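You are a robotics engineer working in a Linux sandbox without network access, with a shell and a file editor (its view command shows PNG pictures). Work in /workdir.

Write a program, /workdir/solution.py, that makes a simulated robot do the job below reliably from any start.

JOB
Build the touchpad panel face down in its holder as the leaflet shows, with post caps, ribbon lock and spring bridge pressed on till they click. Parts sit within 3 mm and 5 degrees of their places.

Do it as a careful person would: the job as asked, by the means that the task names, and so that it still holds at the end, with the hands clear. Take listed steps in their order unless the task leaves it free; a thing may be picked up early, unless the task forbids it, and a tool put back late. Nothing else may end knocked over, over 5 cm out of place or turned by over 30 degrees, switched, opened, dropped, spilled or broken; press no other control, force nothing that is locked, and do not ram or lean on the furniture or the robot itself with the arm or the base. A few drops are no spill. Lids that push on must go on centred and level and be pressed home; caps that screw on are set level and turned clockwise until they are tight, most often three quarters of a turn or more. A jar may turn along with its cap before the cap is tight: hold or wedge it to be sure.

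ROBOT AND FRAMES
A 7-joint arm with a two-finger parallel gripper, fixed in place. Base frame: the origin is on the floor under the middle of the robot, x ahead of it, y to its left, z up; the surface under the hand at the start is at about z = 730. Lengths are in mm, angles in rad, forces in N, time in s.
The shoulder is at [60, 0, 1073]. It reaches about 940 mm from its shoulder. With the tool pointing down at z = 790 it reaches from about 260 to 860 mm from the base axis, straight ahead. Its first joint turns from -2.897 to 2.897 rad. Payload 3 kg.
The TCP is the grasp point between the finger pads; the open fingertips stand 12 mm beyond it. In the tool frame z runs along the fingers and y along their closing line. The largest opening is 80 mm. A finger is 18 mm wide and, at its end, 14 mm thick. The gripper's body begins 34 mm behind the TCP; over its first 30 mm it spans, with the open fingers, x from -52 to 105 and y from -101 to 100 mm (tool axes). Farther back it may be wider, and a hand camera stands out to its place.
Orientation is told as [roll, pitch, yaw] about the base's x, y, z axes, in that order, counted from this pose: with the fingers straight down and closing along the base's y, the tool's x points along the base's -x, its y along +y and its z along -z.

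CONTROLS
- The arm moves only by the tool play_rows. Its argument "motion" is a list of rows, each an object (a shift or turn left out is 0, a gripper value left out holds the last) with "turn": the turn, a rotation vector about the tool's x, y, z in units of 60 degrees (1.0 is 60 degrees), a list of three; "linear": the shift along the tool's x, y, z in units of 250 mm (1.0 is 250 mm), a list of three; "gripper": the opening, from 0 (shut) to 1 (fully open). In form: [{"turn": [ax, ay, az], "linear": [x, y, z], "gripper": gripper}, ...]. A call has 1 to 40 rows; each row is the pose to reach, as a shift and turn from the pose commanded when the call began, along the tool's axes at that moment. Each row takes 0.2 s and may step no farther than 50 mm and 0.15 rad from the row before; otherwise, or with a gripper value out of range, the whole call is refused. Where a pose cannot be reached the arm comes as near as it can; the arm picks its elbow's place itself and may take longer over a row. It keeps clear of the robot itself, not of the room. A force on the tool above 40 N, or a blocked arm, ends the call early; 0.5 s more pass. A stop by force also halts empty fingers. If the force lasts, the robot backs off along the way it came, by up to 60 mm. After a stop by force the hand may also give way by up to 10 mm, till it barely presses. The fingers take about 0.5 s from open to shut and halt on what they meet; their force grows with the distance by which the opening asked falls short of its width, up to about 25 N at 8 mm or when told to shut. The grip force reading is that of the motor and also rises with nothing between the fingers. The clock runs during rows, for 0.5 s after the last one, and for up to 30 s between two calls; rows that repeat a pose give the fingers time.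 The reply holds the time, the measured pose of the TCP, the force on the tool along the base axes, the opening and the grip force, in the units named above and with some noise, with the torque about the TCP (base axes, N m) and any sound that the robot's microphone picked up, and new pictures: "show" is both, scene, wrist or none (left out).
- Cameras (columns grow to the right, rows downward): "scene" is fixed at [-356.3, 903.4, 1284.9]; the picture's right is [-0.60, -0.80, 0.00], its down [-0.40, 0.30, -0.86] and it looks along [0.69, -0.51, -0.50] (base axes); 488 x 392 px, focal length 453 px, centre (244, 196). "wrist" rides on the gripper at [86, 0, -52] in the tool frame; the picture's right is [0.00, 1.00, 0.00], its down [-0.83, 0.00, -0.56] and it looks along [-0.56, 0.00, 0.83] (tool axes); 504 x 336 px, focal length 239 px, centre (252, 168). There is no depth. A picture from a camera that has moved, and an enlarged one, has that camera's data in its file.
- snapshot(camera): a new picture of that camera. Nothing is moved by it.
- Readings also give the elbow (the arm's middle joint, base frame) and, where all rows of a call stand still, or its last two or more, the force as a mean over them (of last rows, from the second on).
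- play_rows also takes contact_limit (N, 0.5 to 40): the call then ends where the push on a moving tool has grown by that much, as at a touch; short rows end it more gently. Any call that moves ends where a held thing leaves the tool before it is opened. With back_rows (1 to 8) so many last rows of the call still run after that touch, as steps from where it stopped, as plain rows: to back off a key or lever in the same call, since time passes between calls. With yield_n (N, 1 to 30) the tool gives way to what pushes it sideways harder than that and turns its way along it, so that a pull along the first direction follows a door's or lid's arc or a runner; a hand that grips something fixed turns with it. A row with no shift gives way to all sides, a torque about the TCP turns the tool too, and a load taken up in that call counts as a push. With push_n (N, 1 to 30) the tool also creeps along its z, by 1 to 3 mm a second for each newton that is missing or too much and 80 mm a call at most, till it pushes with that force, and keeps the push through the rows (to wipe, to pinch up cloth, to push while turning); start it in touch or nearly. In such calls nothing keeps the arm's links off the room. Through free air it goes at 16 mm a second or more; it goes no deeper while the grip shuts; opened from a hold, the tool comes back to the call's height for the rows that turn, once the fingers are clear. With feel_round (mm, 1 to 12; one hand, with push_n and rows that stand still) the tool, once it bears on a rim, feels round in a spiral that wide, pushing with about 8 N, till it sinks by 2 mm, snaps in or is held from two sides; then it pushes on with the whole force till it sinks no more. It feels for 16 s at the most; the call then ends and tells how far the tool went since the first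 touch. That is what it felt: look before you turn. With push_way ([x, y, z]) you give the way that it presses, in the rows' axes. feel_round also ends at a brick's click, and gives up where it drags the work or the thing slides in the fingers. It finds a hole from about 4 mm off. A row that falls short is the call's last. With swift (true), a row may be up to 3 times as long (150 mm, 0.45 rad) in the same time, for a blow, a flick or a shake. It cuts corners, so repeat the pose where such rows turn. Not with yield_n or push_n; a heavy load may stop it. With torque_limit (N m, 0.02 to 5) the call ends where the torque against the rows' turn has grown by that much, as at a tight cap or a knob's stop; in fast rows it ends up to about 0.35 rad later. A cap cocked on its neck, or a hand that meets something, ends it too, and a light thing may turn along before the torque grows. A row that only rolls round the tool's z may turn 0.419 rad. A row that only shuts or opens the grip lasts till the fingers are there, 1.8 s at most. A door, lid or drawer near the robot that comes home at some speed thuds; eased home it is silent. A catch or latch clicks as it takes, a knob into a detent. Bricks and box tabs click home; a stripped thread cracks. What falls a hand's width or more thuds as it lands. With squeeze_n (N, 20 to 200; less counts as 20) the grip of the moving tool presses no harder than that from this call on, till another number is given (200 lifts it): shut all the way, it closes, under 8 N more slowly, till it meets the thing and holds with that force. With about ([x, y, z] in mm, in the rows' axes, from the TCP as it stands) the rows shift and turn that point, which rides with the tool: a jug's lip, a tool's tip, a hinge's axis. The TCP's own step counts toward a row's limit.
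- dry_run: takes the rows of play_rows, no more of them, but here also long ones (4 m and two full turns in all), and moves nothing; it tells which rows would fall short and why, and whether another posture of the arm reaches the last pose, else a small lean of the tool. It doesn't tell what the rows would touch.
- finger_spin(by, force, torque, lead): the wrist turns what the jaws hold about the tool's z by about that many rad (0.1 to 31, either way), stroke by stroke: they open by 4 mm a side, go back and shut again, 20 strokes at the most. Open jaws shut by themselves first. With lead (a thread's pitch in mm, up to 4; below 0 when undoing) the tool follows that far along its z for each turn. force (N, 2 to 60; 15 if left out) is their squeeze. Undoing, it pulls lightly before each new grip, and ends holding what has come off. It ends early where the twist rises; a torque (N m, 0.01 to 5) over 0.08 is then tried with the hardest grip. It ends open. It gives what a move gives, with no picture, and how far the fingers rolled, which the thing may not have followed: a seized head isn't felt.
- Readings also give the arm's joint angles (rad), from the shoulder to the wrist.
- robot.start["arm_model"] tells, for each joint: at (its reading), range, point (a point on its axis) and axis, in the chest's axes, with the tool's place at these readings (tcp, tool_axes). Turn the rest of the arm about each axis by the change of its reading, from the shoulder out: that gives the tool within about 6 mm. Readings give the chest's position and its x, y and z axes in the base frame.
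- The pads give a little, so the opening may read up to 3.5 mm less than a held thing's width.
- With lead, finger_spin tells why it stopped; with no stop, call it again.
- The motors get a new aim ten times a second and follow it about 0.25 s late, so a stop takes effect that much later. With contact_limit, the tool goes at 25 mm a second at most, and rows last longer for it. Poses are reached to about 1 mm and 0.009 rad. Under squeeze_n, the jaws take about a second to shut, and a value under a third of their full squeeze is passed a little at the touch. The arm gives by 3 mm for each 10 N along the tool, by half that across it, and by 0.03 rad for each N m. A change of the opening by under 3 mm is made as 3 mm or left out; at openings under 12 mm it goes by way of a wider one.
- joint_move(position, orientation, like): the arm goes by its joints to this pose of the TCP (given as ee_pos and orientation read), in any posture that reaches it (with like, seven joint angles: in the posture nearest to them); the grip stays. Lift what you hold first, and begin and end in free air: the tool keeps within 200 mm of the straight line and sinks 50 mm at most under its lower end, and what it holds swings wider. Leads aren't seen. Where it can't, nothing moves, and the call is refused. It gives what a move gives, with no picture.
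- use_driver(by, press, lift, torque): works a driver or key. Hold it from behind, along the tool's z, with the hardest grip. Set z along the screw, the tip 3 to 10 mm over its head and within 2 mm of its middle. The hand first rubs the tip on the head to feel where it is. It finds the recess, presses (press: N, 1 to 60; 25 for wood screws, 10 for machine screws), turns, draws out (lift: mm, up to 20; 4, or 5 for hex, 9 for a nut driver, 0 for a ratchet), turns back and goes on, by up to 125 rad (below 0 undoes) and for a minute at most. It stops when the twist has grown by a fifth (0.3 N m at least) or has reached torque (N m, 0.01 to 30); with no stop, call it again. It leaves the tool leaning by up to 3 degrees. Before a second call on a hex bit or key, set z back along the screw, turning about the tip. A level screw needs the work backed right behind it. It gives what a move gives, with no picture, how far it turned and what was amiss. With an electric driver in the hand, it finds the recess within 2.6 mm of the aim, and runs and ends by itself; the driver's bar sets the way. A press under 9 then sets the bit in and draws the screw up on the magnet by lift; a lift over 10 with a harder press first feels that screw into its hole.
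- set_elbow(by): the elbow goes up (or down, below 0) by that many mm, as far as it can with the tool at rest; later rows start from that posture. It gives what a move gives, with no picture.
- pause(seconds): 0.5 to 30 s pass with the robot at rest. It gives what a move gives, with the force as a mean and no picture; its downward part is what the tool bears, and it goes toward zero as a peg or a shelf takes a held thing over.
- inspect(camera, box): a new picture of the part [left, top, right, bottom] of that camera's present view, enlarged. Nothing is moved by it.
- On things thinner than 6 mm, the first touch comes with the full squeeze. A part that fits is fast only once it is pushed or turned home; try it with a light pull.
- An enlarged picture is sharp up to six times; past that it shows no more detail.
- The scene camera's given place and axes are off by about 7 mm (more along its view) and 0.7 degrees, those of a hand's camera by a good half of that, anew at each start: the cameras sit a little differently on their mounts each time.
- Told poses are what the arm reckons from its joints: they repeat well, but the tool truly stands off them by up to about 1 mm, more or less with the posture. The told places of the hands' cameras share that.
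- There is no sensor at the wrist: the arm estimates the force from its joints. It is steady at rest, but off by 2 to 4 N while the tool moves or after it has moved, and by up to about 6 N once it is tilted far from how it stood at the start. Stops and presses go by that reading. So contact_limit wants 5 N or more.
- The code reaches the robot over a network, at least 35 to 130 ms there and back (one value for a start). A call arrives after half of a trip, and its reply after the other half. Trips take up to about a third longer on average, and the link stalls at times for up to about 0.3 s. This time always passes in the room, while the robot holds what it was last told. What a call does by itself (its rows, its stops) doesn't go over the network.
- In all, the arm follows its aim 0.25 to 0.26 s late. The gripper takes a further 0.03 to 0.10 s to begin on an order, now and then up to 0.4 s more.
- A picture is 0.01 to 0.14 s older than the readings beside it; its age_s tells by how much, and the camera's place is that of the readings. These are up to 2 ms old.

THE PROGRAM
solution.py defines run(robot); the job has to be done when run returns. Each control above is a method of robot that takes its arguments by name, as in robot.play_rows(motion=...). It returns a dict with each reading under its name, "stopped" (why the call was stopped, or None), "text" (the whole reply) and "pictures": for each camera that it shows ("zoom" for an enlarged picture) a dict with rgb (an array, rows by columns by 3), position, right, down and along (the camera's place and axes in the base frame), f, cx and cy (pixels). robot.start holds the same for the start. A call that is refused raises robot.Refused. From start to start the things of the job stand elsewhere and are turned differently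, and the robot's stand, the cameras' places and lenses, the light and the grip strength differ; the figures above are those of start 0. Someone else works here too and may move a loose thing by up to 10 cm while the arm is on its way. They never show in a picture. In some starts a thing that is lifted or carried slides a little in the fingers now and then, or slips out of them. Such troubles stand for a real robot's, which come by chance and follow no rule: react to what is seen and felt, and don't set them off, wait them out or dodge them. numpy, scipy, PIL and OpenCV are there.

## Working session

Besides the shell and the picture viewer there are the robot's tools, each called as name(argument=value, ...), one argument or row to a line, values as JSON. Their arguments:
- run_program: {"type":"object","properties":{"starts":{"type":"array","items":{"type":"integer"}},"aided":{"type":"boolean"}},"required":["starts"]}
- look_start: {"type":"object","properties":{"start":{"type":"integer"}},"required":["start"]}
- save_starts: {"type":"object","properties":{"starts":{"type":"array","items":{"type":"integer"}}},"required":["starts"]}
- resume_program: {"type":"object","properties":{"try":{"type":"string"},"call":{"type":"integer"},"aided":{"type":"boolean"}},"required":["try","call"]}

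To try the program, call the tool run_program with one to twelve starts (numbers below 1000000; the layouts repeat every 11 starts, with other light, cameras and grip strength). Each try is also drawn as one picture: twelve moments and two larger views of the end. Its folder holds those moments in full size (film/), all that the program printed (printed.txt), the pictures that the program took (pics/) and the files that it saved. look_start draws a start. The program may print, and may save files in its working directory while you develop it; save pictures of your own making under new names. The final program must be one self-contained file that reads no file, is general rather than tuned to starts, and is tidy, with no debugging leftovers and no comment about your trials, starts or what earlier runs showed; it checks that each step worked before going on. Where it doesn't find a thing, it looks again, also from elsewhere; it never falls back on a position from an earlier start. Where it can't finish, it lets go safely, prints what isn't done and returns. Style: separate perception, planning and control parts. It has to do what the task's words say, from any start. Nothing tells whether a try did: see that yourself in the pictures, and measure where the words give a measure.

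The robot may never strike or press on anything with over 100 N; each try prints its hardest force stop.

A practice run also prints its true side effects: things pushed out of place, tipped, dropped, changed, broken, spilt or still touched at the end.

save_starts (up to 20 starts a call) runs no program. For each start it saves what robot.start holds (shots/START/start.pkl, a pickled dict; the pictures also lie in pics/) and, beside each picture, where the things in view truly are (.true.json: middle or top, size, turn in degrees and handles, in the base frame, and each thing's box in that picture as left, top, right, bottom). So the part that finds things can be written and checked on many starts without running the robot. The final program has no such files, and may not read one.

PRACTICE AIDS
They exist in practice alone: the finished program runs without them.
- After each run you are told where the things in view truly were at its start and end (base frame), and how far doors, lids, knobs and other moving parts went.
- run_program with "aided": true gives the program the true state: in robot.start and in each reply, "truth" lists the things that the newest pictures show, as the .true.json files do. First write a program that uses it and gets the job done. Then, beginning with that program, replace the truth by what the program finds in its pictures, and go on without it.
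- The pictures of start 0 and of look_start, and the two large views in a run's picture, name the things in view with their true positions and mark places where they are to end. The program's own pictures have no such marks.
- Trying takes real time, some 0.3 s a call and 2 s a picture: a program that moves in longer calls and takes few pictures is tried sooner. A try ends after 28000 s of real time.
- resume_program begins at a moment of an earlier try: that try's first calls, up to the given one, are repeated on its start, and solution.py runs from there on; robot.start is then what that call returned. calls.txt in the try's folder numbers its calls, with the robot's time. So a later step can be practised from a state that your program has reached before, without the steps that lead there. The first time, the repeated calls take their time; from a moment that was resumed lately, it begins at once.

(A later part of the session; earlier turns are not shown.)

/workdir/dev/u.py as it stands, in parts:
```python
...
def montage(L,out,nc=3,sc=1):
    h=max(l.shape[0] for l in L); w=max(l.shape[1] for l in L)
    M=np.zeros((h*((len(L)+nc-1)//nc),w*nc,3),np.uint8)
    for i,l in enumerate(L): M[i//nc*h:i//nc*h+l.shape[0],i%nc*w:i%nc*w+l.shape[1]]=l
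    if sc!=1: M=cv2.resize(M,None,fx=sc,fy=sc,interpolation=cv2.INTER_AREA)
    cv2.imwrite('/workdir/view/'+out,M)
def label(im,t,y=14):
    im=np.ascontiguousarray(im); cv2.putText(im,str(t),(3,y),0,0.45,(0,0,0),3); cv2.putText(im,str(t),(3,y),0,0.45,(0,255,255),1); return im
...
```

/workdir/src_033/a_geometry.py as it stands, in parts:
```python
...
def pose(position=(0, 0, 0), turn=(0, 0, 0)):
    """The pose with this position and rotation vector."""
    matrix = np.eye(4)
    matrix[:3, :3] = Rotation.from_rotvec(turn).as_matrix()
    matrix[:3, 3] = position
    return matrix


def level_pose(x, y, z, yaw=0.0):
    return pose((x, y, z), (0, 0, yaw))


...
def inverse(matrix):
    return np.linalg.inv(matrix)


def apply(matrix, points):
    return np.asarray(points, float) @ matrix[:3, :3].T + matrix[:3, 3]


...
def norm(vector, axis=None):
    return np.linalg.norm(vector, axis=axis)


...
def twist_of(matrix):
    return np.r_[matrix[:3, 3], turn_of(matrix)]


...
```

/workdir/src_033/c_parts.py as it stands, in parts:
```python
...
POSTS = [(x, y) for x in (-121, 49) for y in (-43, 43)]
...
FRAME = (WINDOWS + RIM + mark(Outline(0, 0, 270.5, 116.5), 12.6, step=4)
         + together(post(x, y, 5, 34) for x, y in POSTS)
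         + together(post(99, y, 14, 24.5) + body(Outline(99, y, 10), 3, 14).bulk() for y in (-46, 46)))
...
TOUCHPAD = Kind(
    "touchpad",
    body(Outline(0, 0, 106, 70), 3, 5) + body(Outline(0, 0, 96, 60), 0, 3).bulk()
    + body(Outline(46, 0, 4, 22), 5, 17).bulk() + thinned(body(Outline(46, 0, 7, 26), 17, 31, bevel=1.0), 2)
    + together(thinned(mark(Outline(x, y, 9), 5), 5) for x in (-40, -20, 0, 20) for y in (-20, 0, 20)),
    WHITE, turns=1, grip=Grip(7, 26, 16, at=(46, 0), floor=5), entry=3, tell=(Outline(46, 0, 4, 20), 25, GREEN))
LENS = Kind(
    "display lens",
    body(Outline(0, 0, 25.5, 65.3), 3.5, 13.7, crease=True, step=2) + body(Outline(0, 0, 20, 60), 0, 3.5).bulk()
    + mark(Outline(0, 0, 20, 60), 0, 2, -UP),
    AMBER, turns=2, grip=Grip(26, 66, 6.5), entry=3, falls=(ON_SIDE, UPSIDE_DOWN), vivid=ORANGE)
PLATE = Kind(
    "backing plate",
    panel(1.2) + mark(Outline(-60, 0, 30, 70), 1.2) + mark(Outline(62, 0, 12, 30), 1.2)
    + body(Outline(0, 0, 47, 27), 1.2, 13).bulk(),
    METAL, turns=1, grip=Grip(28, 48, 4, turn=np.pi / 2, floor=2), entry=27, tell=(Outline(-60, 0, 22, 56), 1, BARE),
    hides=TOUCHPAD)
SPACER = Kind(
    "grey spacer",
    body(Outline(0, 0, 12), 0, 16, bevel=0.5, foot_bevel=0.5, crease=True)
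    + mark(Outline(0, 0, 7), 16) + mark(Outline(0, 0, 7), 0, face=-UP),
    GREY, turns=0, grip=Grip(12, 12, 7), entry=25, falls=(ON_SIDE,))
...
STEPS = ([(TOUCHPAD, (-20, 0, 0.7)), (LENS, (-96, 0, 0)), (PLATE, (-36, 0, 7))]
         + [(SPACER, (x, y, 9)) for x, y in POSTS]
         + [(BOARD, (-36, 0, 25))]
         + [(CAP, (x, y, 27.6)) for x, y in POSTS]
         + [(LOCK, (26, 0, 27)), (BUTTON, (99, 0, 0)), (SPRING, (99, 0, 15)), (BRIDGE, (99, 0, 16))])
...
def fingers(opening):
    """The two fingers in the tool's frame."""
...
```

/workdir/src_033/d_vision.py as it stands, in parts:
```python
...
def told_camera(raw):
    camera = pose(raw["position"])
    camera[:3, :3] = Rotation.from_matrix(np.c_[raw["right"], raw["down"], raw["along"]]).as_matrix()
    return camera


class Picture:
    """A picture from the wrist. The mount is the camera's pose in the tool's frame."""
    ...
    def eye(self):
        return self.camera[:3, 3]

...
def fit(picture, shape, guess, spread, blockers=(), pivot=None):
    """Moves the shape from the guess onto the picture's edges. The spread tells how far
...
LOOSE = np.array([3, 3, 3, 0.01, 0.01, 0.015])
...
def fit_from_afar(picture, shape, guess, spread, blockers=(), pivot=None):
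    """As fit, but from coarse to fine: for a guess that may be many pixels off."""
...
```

View /workdir/runs/034_start132/film.png

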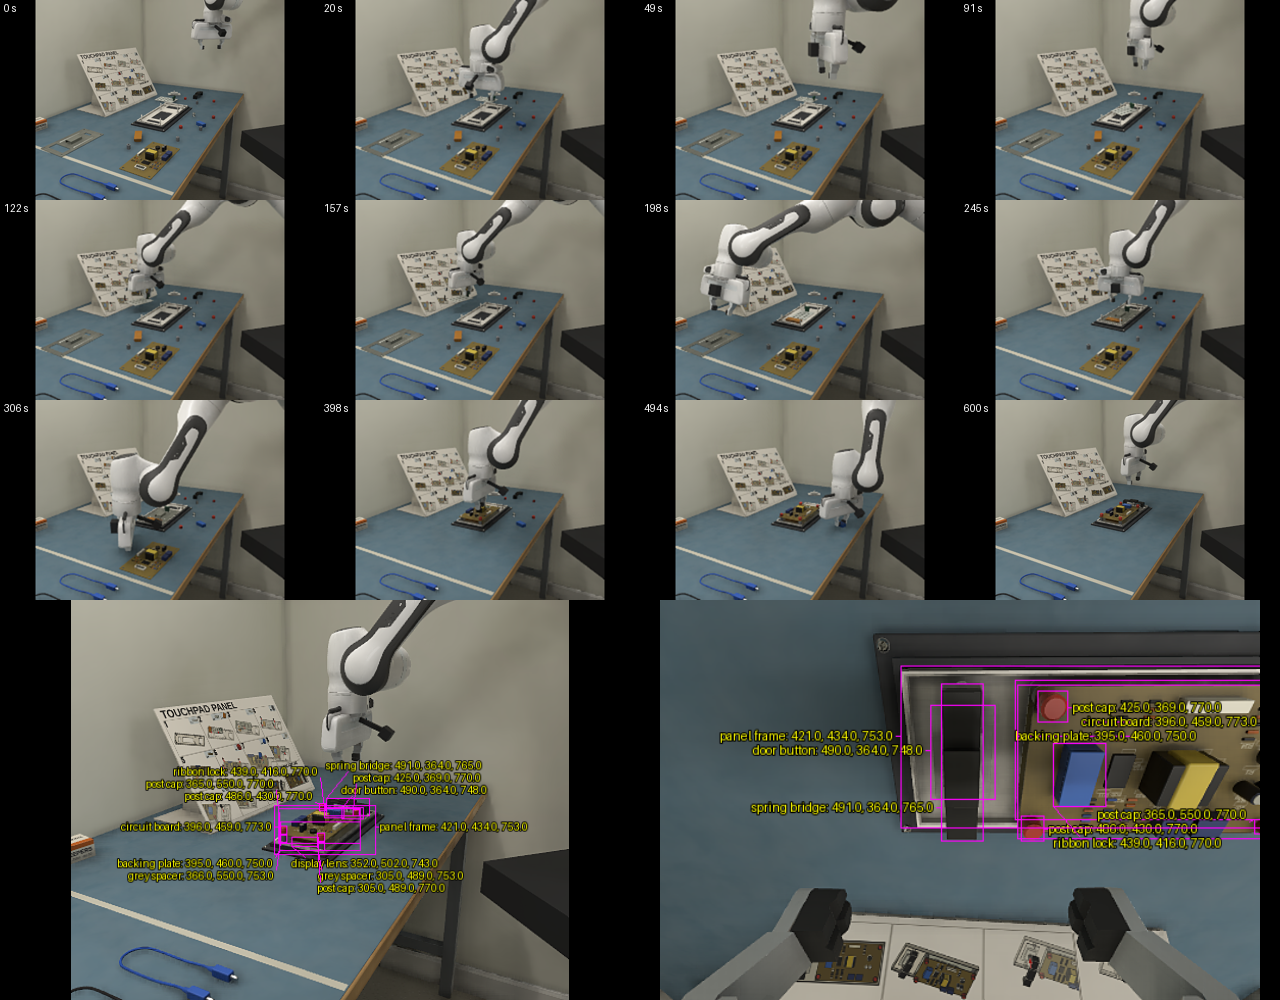

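```bash
cd /workdir; cat runs/034_start131/pics/021_wrist.json; echo; cat > dev/v1.py <<'EOF'
from u import *
import json
from PIL import Image
END={
129:"lens 654 206 743 90;plate 654 146 750 -90;board 654 146 773 -90;sp 612 60 753;sp 698 61 753;sp 697 231 753;sp 611 230 753;button 655 11 748 -90;spring 655 11 759;cap 611 60 770;cap 697 61 770;cap 611 230 770;cap 697 231 770;lock 655 84 770 90;bridge 655 10 765 -90;frame 654 109 753 -90",
130:"lens 352 502 743 -45;plate 395 459 750 -45;board 395 459 773 -45;sp 425 369 753;sp 304 488 753;sp 365 549 753;sp 485 430 753;button 491 364 748 135;spring 492 364 759;cap 425 369 770;cap 304 489 770;cap 365 550 770;cap 486 430 770;lock 439 415 770 -44;bridge 491 364 765 -45;frame 420 434 753 -45",
131:"lens 387 466 743 135;plate 430 424 750 -45;board 430 424 773 -45;sp 339 453 753;sp 400 514 753;sp 521 394 753;sp 460 334 753;button 526 329 748 -45;spring 527 328 759;cap 339 453 770;cap 400 515 770;cap 520 395 770;cap 460 334 770;lock 474 381 770 -45;bridge 526 329 765 -45;frame 455 399 753 -45",
132:"lens 352 502 743 135;plate 395 460 750 -45;board 396 459 773 -45;sp 305 489 753;sp 425 369 753;sp 486 430 753;sp 366 550 753;button 490 364 748 -45;spring 491 364 759;cap 425 369 770;cap 486 430 770;cap 305 489 770;cap 365 550 770;lock 439 416 770 -46;bridge 491 364 765 -45;frame 421 434 753 -45",
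133:"lens 423 432 743 -45;plate 466 389 750 -45;board 466 389 773 -45;sp 556 360 753;sp 436 480 753;sp 375 419 753;sp 496 299 753;button 561 294 748 135;spring 562 294 759;cap 436 480 770;cap 495 299 770;cap 375 419 770;cap 556 360 770;lock 510 346 770 -45;bridge 561 294 765 136;frame 491 364 753 -45",
134:"lens 604 256 743 90;plate 604 196 750 -90;board 604 195 773 -90;sp 562 111 753;sp 561 281 753;sp 648 111 753;button 605 61 748 -91;spring 605 61 759;cap 647 281 770;cap 561 111 770;cap 647 111 770;cap 561 281 770;lock 605 133 770 -90;bridge 605 61 765 90;frame 604 160 753 -90",
135:"lens 352 502 743 135;plate 394 461 750 -45;board 395 461 773 -45;sp 485 431 753;sp 424 370 753;sp 304 490 753;sp 365 551 753;button 490 365 748 -45;spring 489 366 759;cap 304 490 770;cap 485 431 770;cap 365 551 770;cap 424 370 770;lock 439 417 770 135;bridge 490 365 765 135;frame 420 435 753 -45",
136:"lens 458 538 743 135;plate 500 496 750 -45;board 501 495 773 -45;sp 591 466 753;sp 531 405 753;sp 410 524 753;sp 470 586 753;button 596 400 748 -45;spring 597 401 759;cap 530 405 770;cap 470 585 770;cap 410 524 770;cap 591 466 770;lock 545 452 770 135;bridge 596 400 765 135;frame 526 470 753 -45",
137:"lens 423 573 743 -45;plate 466 532 750 -45;board 465 532 773 -45;sp 375 561 753;sp 436 622 753;sp 556 502 753;sp 496 441 753;button 562 436 748 135;spring 562 436 759;cap 495 441 770;cap 375 561 770;cap 556 501 770;cap 436 622 770;lock 509 488 770 135;bridge 561 436 765 -45;frame 491 506 753 -45",
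138:"plate 394 390 750 -45;board 394 390 773 -45;sp 304 419 753;sp 485 360 753;sp 425 299 753;button 490 294 748 135;spring 490 295 759;cap 424 299 770;cap 485 360 770;cap 303 418 770;cap 364 479 770;lock 438 346 770 134;bridge 490 294 765 135;frame 420 364 753 -45",
139:"plate 466 530 750 -45;board 467 530 773 -45;sp 496 440 753;sp 557 501 753;sp 376 560 753;button 561 435 748 135;spring 561 436 759;cap 436 621 770;cap 376 560 770;cap 496 440 770;cap 557 501 770;lock 511 486 770 -44;bridge 562 435 765 -45;frame 492 505 753 -45"}
SEAT=dict(lens=[(-96,0)],plate=[(-36,0)],board=[(-36,0)],sp=POSTS,cap=POSTS,button=[(99,0)],spring=[(99,0)],bridge=[(99,0)],lock=[(26,0)])
def load(f):
    j=json.load(open(f[:-4]+'.json')); j=dict(j); j['rgb']=np.array(Image.open(f).convert('RGB'))
    return Picture(j,np.eye(4),told_camera(j),80)
tiles=[]
for s,t in END.items():
    R=[(w[0],*map(float,w[1:])) for w in (x.split() for x in t.split(';'))]
    f=R[-1]; F=level_pose(f[1],f[2],736,np.radians(f[4]))
    worst=max((min(norm(apply(inverse(F),r[1:4])[:2]-q) for q in SEAT[r[0]]),r[0]) for r in R[:-1])
    yaw=max(abs((r[4]-f[4]+90)%180-90) for r in R[:-1] if len(r)>4)
    best={}
    files=sorted(glob.glob(f'/workdir/runs/034_start{s}/pics/*_wrist.png')+glob.glob(f'/workdir/runs/034_start{s}/pics/*_zoom.png'))
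    for fn in files[8:]:
        p=load(fn)
        if norm(p.eye[:2]-F[:2,3])>260 or p.eye[2]>1000: continue
        fr=fit(p,FRAME,F,LOOSE*[1,1,.6,1,1,1])
        G=fr.pose if fr.support>.55 and fr.count>30 else F
        for k,(kind,seat) in enumerate(STEPS[:7]):
            if kind is PLATE: continue
            g=G@pose(seat); o=fit(p,kind.shape,g,(2,2,.5,.005,.005,.03 if kind.turns else 1e-4))
            if o.count>(150 if kind is TOUCHPAD else 30) and o.support>(.8 if kind is not LENS else .7) and (G is not F or not kind.turns):
                best[k]=(fn,twist_of(inverse(g)@o.pose),o.support,p,o.pose)
    print(s,'truth: worst %.1f mm (%s), %d deg'%(*worst,yaw),'| pictures:',' '.join('%s %.1fmm/%.1fdeg(%s)'%(STEPS[k][0].name.split()[-1],norm(b[1][:3]),np.degrees(abs(b[1][5])),b[0].split('/')[-1][:3]) for k,b in sorted(best.items())),flush=True)
    if 0 in best: tiles.append(label(best[0][3].rgb[:,:,::-1].copy() if best[0][3].rgb.shape[1]==504 else cv2.resize(best[0][3].rgb[:,:,::-1],(504,336)),f'{s} {best[0][0].split("/")[-1]}'))
montage(tiles,'v1.png',3,.85)
EOF
cd dev; python3 v1.py
```

```text
{"position": [510.1, 445.6, 891.3], "right": [0.7066, -0.7076, 0.0031], "down": [-0.5867, -0.5833, 0.5617], "along": [-0.3956, -0.3987, -0.8273], "f": 239.0, "cx": 252.0, "cy": 168.0, "age_s": 0.047}
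129 truth: worst 1.4 mm (spring), 0 deg | pictures: touchpad 0.6mm/0.6deg(068) lens 1.8mm/0.0deg(162) spacer 0.7mm/0.0deg(162)
130 truth: worst 2.0 mm (spring), 1 deg | pictures: touchpad 2.1mm/0.3deg(057) lens 2.6mm/0.1deg(169) spacer 0.5mm/0.0deg(169)
131 truth: worst 2.2 mm (spring), 0 deg | pictures: 
132 truth: worst 1.1 mm (lens), 1 deg | pictures: lens 3.2mm/0.6deg(210)
133 truth: worst 1.0 mm (spring), 1 deg | pictures: lens 2.3mm/0.3deg(163)
134 truth: worst 1.4 mm (lock), 1 deg | pictures: lens 2.2mm/0.0deg(173)
135 truth: worst 1.4 mm (spring), 0 deg | pictures: 
136 truth: worst 1.4 mm (spring), 0 deg | pictures: lens 2.6mm/0.2deg(191)
137 truth: worst 1.0 mm (spring), 0 deg | pictures: lens 1.3mm/0.0deg(176)
138 truth: worst 1.6 mm (cap), 1 deg | pictures: lens 2.6mm/0.2deg(157)
139 truth: worst 1.4 mm (spring), 1 deg | pictures: lens 2.3mm/0.0deg(174)
```

```bash
cd /workdir/dev; cat > v2.py <<'EOF'
exec(open('v1.py').read().split('tiles=[]')[0])
tiles=[];zt=[]
for s,t in END.items():
    f=[float(x) for x in t.split(';')[-1].split()[1:]]; F=level_pose(f[0],f[1],736,np.radians(f[3]))
    files=sorted(glob.glob(f'/workdir/runs/034_start{s}/pics/*_wrist.png')+glob.glob(f'/workdir/runs/034_start{s}/pics/*_zoom.png'))
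    P=[(fn,load(fn)) for fn in files[8:]]
    near=lambda p,seat:norm(apply(inverse(F),apply(p.camera,apply(inverse(M),(0,0,0))))[:2]-seat[:2])
    M=pose((86,0,-52)); M[:3,:3]=Rotation.from_matrix(np.c_[[0,1,0],[-.83,0,-.56],[-.56,0,.83]]).as_matrix()
    out=[]
    for k,(kind,seat) in enumerate(STEPS[:7]):
        if kind is PLATE: continue
        C=[(fn,p) for fn,p in P if near(p,np.array(seat))<(55 if kind is TOUCHPAD else 10)]
        # pictures with the hand drawn back over this seat
        res=[]
        for fn,p in C:
            tool=p.camera@inverse(M); z=tool[2,3]-736-seat[2]
            if not 55<z<95: continue
            hand=(fingers(60),tool); earlier=[(kk.shape,F@pose(ss)) for kk,ss in STEPS[:k]]
            fr=fit_from_afar(p,FRAME,F,LOOSE*1.5,[hand,(kind.shape,F@pose(seat))]+earlier)
            g=fr.pose@pose(seat); o=fit(p,kind.shape,g,(1.5,1.5,1,.005,.005,.03 if kind.turns else 1e-4),[hand]+earlier)
            res.append((o.support*(fr.support>.6),fn,twist_of(inverse(g)@o.pose),p,o.count))
        b=max(res,key=lambda r:r[0]) if kind.turns else res[0]
        out.append('%s %.1f/%.1f s%.2f'%(kind.name.split()[-1],norm(b[2][:3]),np.degrees(abs(b[2][5])),b[0]))
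        im=label(cv2.resize(b[3].rgb[:,:,::-1],(504,336),interpolation=cv2.INTER_AREA),f'{s} {kind.name}')
        if kind is TOUCHPAD or (kind is LENS and s in (138,139)): tiles.append(im)
        if kind is SPACER and s in (134,138,139): zt.append(im)
    print(s,' | '.join(out),flush=True)
montage(tiles,'v1.png',4,.7); montage(zt,'v2.png',4,.55)
EOF
python3 v2.py
```

```text
129 touchpad 0.6/0.6 s0.79 | lens 4.5/0.1 s0.96 | spacer 1.6/0.0 s0.77 | spacer 0.9/0.0 s0.81 | spacer 0.9/0.0 s0.76 | spacer 0.4/0.0 s0.79
130 touchpad 0.8/0.3 s0.63 | lens 0.8/0.2 s0.97 | spacer 0.9/0.0 s0.76 | spacer 0.3/0.0 s0.63 | spacer 0.6/0.0 s0.76 | spacer 0.8/0.0 s0.62
131 touchpad 0.9/0.0 s0.78 | lens 3.2/0.4 s0.98 | spacer 4.2/0.0 s0.00 | spacer 1.1/0.0 s0.64 | spacer 0.8/0.0 s0.00 | spacer 1.1/0.0 s0.00
132 touchpad 0.8/0.0 s0.75 | lens 0.6/0.1 s0.97 | spacer 1.9/0.0 s0.80 | spacer 1.9/0.0 s0.80 | spacer 1.1/0.0 s0.71 | spacer 0.3/0.0 s0.71
133 touchpad 0.6/0.2 s0.84 | lens 0.6/0.3 s0.98 | spacer 2.4/0.0 s0.62 | spacer 1.1/0.0 s0.70 | spacer 1.1/0.0 s0.73 | spacer 0.3/0.0 s0.76
134 touchpad 0.9/0.1 s0.77 | lens 0.2/0.1 s0.98 | spacer 1.8/0.0 s0.74 | spacer 1.7/0.0 s0.82 | spacer 0.7/0.0 s0.00 | spacer 0.4/0.0 s0.73
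135 touchpad 1.4/0.1 s0.63 | lens 0.9/0.0 s0.96 | spacer 0.7/0.0 s0.66 | spacer 0.2/0.0 s0.61 | spacer 0.3/0.0 s0.69 | spacer 0.3/0.0 s0.66
136 touchpad 0.9/0.1 s0.61 | lens 0.8/0.1 s0.97 | spacer 1.6/0.0 s0.79 | spacer 1.2/0.0 s0.77 | spacer 1.4/0.0 s0.74 | spacer 0.5/0.0 s0.79
137 touchpad 0.6/0.0 s0.64 | lens 0.8/0.3 s0.97 | spacer 2.0/0.0 s0.57 | spacer 1.3/0.0 s0.78 | spacer 0.9/0.0 s0.77 | spacer 0.5/0.0 s0.72
138 touchpad 0.4/0.1 s0.72 | lens 3.2/0.0 s0.99 | spacer 4.4/0.0 s0.00 | spacer 1.1/0.0 s0.78 | spacer 1.7/0.0 s0.00 | spacer 0.3/0.0 s0.63
139 touchpad 0.7/0.1 s0.74 | lens 0.6/0.0 s0.97 | spacer 0.0/0.0 s0.00 | spacer 1.1/0.0 s0.75 | spacer 0.4/0.0 s0.69 | spacer 1.0/0.0 s0.65
```

View /workdir/view/v1.png

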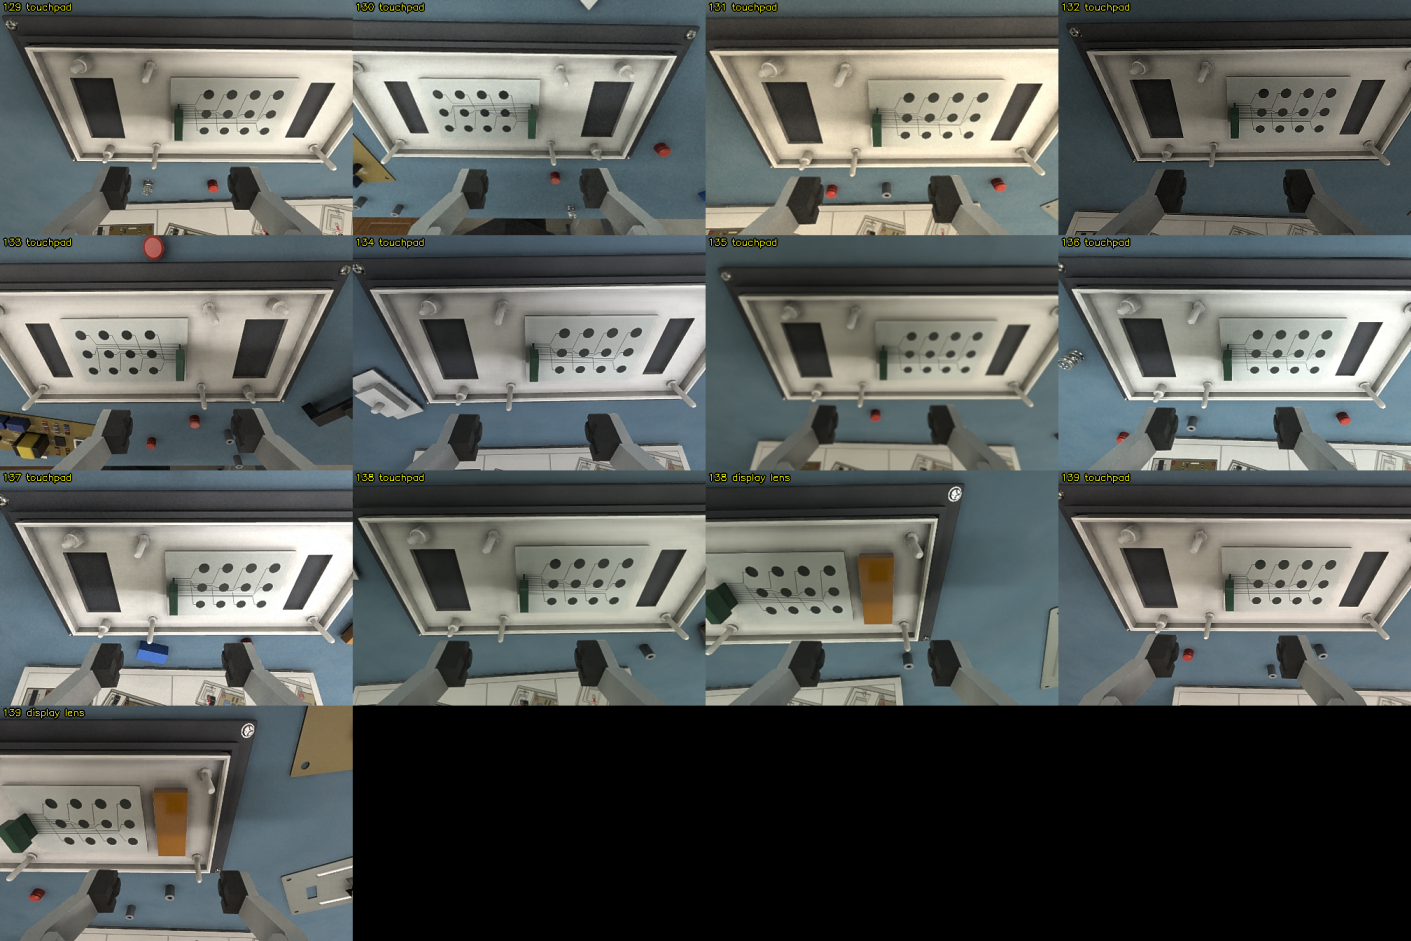

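View /workdir/view/v2.png

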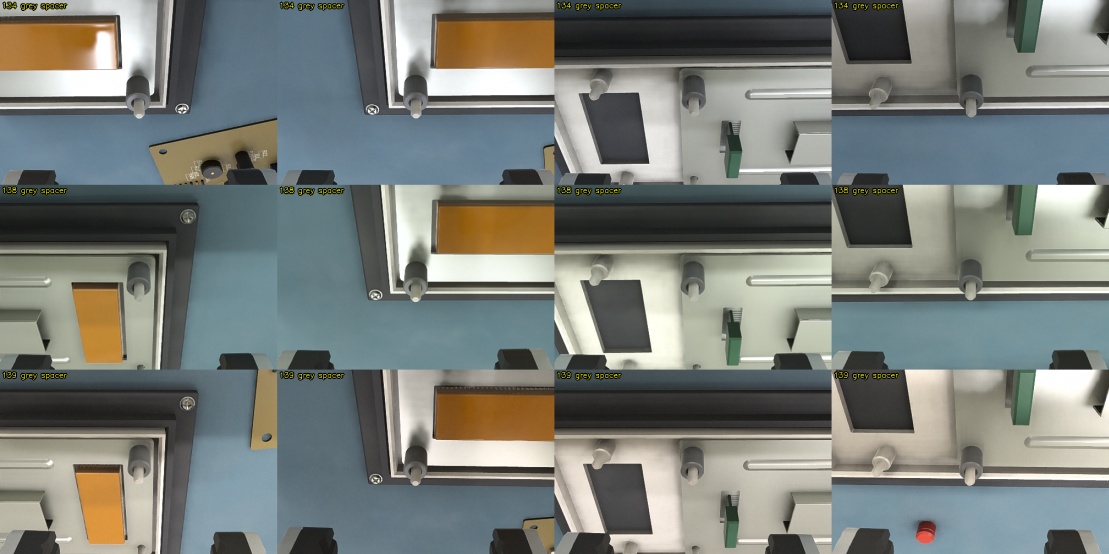

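```bash
cd /workdir; cp solution.py solution_final.py; ls runs/034_start138/pics/*.png | sed 's/.*\///' | sed -n 14,50p | tr '\n' ' '; cat > solution.py <<'EOF'
def run(robot):
    for t in robot.snapshot(camera="wrist")["truth"]:
        print(t)
EOF
cd dev; python3 - <<'EOF'
exec(open('v1.py').read().split('tiles=[]')[0])
F=level_pose(420,364,736,np.radians(-45))
M=pose((86,0,-52)); M[:3,:3]=Rotation.from_matrix(np.c_[[0,1,0],[-.83,0,-.56],[-.56,0,.83]]).as_matrix()
print()
for fn in sorted(glob.glob('/workdir/runs/034_start138/pics/*_wrist.png')+glob.glob('/workdir/runs/034_start138/pics/*_zoom.png'))[14:34]:
    print(fn.split('/')[-1], apply(inverse(F),(load(fn).camera@inverse(M))[:3,3]).round())
EOF
```

```text
038_wrist.png 042_wrist.png 046_wrist.png 052_wrist.png 057_wrist.png 067_wrist.png 071_zoom.png 077_wrist.png 082_wrist.png 092_wrist.png 096_wrist.png 102_wrist.png 108_wrist.png 115_wrist.png 118_zoom.png 124_zoom.png 128_zoom.png 137_zoom.png 140_zoom.png 145_zoom.png 150_zoom.png 157_zoom.png 160_zoom.png 166_zoom.png 170_zoom.png 177_zoom.png 180_zoom.png 186_zoom.png 190_zoom.png 199_zoom.png 202_wrist.png 208_wrist.png 212_wrist.png 222_wrist.png 225_zoom.png 231_zoom.png 235_zoom.png 
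052_wrist.png [291. -20.  23.]
057_wrist.png [27.  1. 39.]
067_wrist.png [28. -0. 85.]
071_zoom.png [-209.   86.   78.]
077_wrist.png [-209.   87.   13.]
082_wrist.png [-95.   1.  29.]
092_wrist.png [-94.   1.  75.]
096_wrist.png [-355.   99.  111.]
102_wrist.png [-355.   99.   11.]
108_wrist.png [-35.   0.  58.]
115_wrist.png [-36.   0.  79.]
118_zoom.png [-128.  110.   78.]
124_zoom.png [-128.  109.   14.]
128_zoom.png [-120.  -42.   61.]
137_zoom.png [-119.  -41.   83.]
140_zoom.png [-158. -179.   79.]
145_zoom.png [-156. -179.   14.]
150_zoom.png [-120.   44.   61.]
157_zoom.png [-119.   44.   81.]
160_zoom.png [  14. -150.   78.]
```

resume_program(
  try="034_start138",
  call=156,
  aided=true,
)

```text
start 138: the program ran to its end; ended at 215 s after 1 calls; force stops 0; side effects: none; picture: runs/035_start138/film.png
truly, at the start (base frame, mm): display lens middle [333.0, 573.0, 737.0], turned -5.0 degrees; touchpad middle [641.0, 178.0, 745.0], turned -132.0 degrees; backing plate middle [238.0, 684.0, 736.0], turned 69.0 degrees; circuit board middle [80.0, 473.0, 742.0], turned 125.0 degrees; grey spacer middle [406.0, 532.0, 738.0], turned -61.0 degrees; grey spacer middle [182.0, 349.0, 738.0], turned -89.0 degrees; grey spacer middle [280.0, 228.0, 738.0], turned 75.0 degrees; grey spacer middle [324.0, 248.0, 738.0], turned 26.0 degrees; door button middle [528.0, 197.0, 742.0], turned 128.0 degrees; post cap middle [502.0, -23.0, 736.0], turned 32.0 degrees; post cap middle [555.0, -12.0, 736.0], turned -20.0 degrees; post cap middle [320.0, 311.0, 736.0], turned -157.0 degrees; post cap middle [482.0, 36.0, 736.0], turned 27.0 degrees; ribbon lock middle [822.0, 294.0, 737.0], turned 123.0 degrees; spring bridge middle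 [731.0, 0.0, 743.0], turned 92.0 degrees; panel frame middle [420.0, 363.0, 753.0], turned -45.0 degrees
truly, at the end (base frame, mm): display lens middle [352.0, 431.0, 743.0], turned -45.0 degrees; touchpad middle [406.0, 378.0, 752.0], turned -45.0 degrees; backing plate middle [395.0, 390.0, 750.0], turned -45.0 degrees; circuit board middle [80.0, 473.0, 742.0], turned 125.0 degrees; grey spacer middle [305.0, 419.0, 753.0], turned -68.0 degrees; grey spacer middle [365.0, 480.0, 753.0], turned -21.0 degrees; grey spacer middle [280.0, 228.0, 738.0], turned 75.0 degrees; grey spacer middle [425.0, 299.0, 753.0], turned 24.0 degrees; door button middle [528.0, 197.0, 742.0], turned 128.0 degrees; post cap middle [320.0, 311.0, 736.0], turned -157.0 degrees; post cap middle [482.0, 36.0, 736.0], turned 27.0 degrees; ribbon lock middle [822.0, 294.0, 737.0], turned 123.0 degrees; panel frame middle [420.0, 364.0, 753.0], turned -45.0 degrees
{'name': 'display lens', 'centre': [352.0, 431.0, 743.0], 'size': [26.0, 66.0, 14.0], 'yaw': -45.0, 'tilt': 0, 'foot_top_z': [736.0, 750.0]}
{'name': 'touchpad', 'centre': [406.0, 378.0, 752.0], 'size': [106.0, 70.0, 31.0], 'yaw': -45.0, 'tilt': 0, 'foot_top_z': [737.0, 768.0]}
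{'name': 'backing plate', 'centre': [395.0, 390.0, 750.0], 'size': [186.0, 104.0, 13.0], 'yaw': -45.0, 'tilt': 0, 'foot_top_z': [743.0, 756.0]}
{'name': 'circuit board', 'centre': [80.0, 473.0, 742.0], 'size': [186.0, 104.0, 24.0], 'yaw': 125.0, 'tilt': 0, 'foot_top_z': [730.0, 754.0]}
{'name': 'grey spacer', 'centre': [305.0, 419.0, 753.0], 'size': [12.0, 12.0, 16.0], 'yaw': -68.0, 'tilt': 0, 'foot_top_z': [745.0, 761.0]}
{'name': 'grey spacer', 'centre': [365.0, 480.0, 753.0], 'size': [12.0, 12.0, 16.0], 'yaw': -21.0, 'tilt': 0, 'foot_top_z': [745.0, 761.0]}
{'name': 'grey spacer', 'centre': [280.0, 228.0, 738.0], 'size': [12.0, 12.0, 16.0], 'yaw': 75.0, 'tilt': 0, 'foot_top_z': [730.0, 746.0]}
{'name': 'grey spacer', 'centre': [425.0, 299.0, 753.0], 'size': [12.0, 12.0, 16.0], 'yaw': 24.0, 'tilt': 0, 'foot_top_z': [745.0, 761.0]}
{'name': 'door button', 'centre': [528.0, 197.0, 742.0], 'size': [42.0, 72.0, 25.0], 'yaw': 128.0, 'tilt': 0, 'foot_top_z': [730.0, 755.0]}
{'name': 'post cap', 'centre': [320.0, 311.0, 736.0], 'size': [14.0, 14.0, 12.0], 'yaw': -157.0, 'tilt': 0, 'foot_top_z': [730.0, 742.0]}
{'name': 'post cap', 'centre': [482.0, 36.0, 736.0], 'size': [14.0, 14.0, 12.0], 'yaw': 27.0, 'tilt': 0, 'foot_top_z': [730.0, 742.0]}
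{'name': 'ribbon lock', 'centre': [822.0, 294.0, 737.0], 'size': [20.0, 38.0, 14.0], 'yaw': 123.0, 'tilt': 0, 'foot_top_z': [730.0, 744.0]}
{'name': 'spring bridge', 'centre': [731.0, 0.0, 743.0], 'size': [22.0, 104.0, 26.0], 'yaw': 92.0, 'tilt': 0, 'foot_top_z': [730.0, 756.0]}
{'name': 'panel frame', 'centre': [420.0, 364.0, 753.0], 'size': [270.0, 116.0, 34.0], 'yaw': -45.0, 'tilt': 0, 'foot_top_z': [736.0, 770.0]}
```

```bash
cd /workdir; cp solution_final.py solution.py; cmp solution.py runs/034_start138/solution.py && echo same
```

```text
same
```

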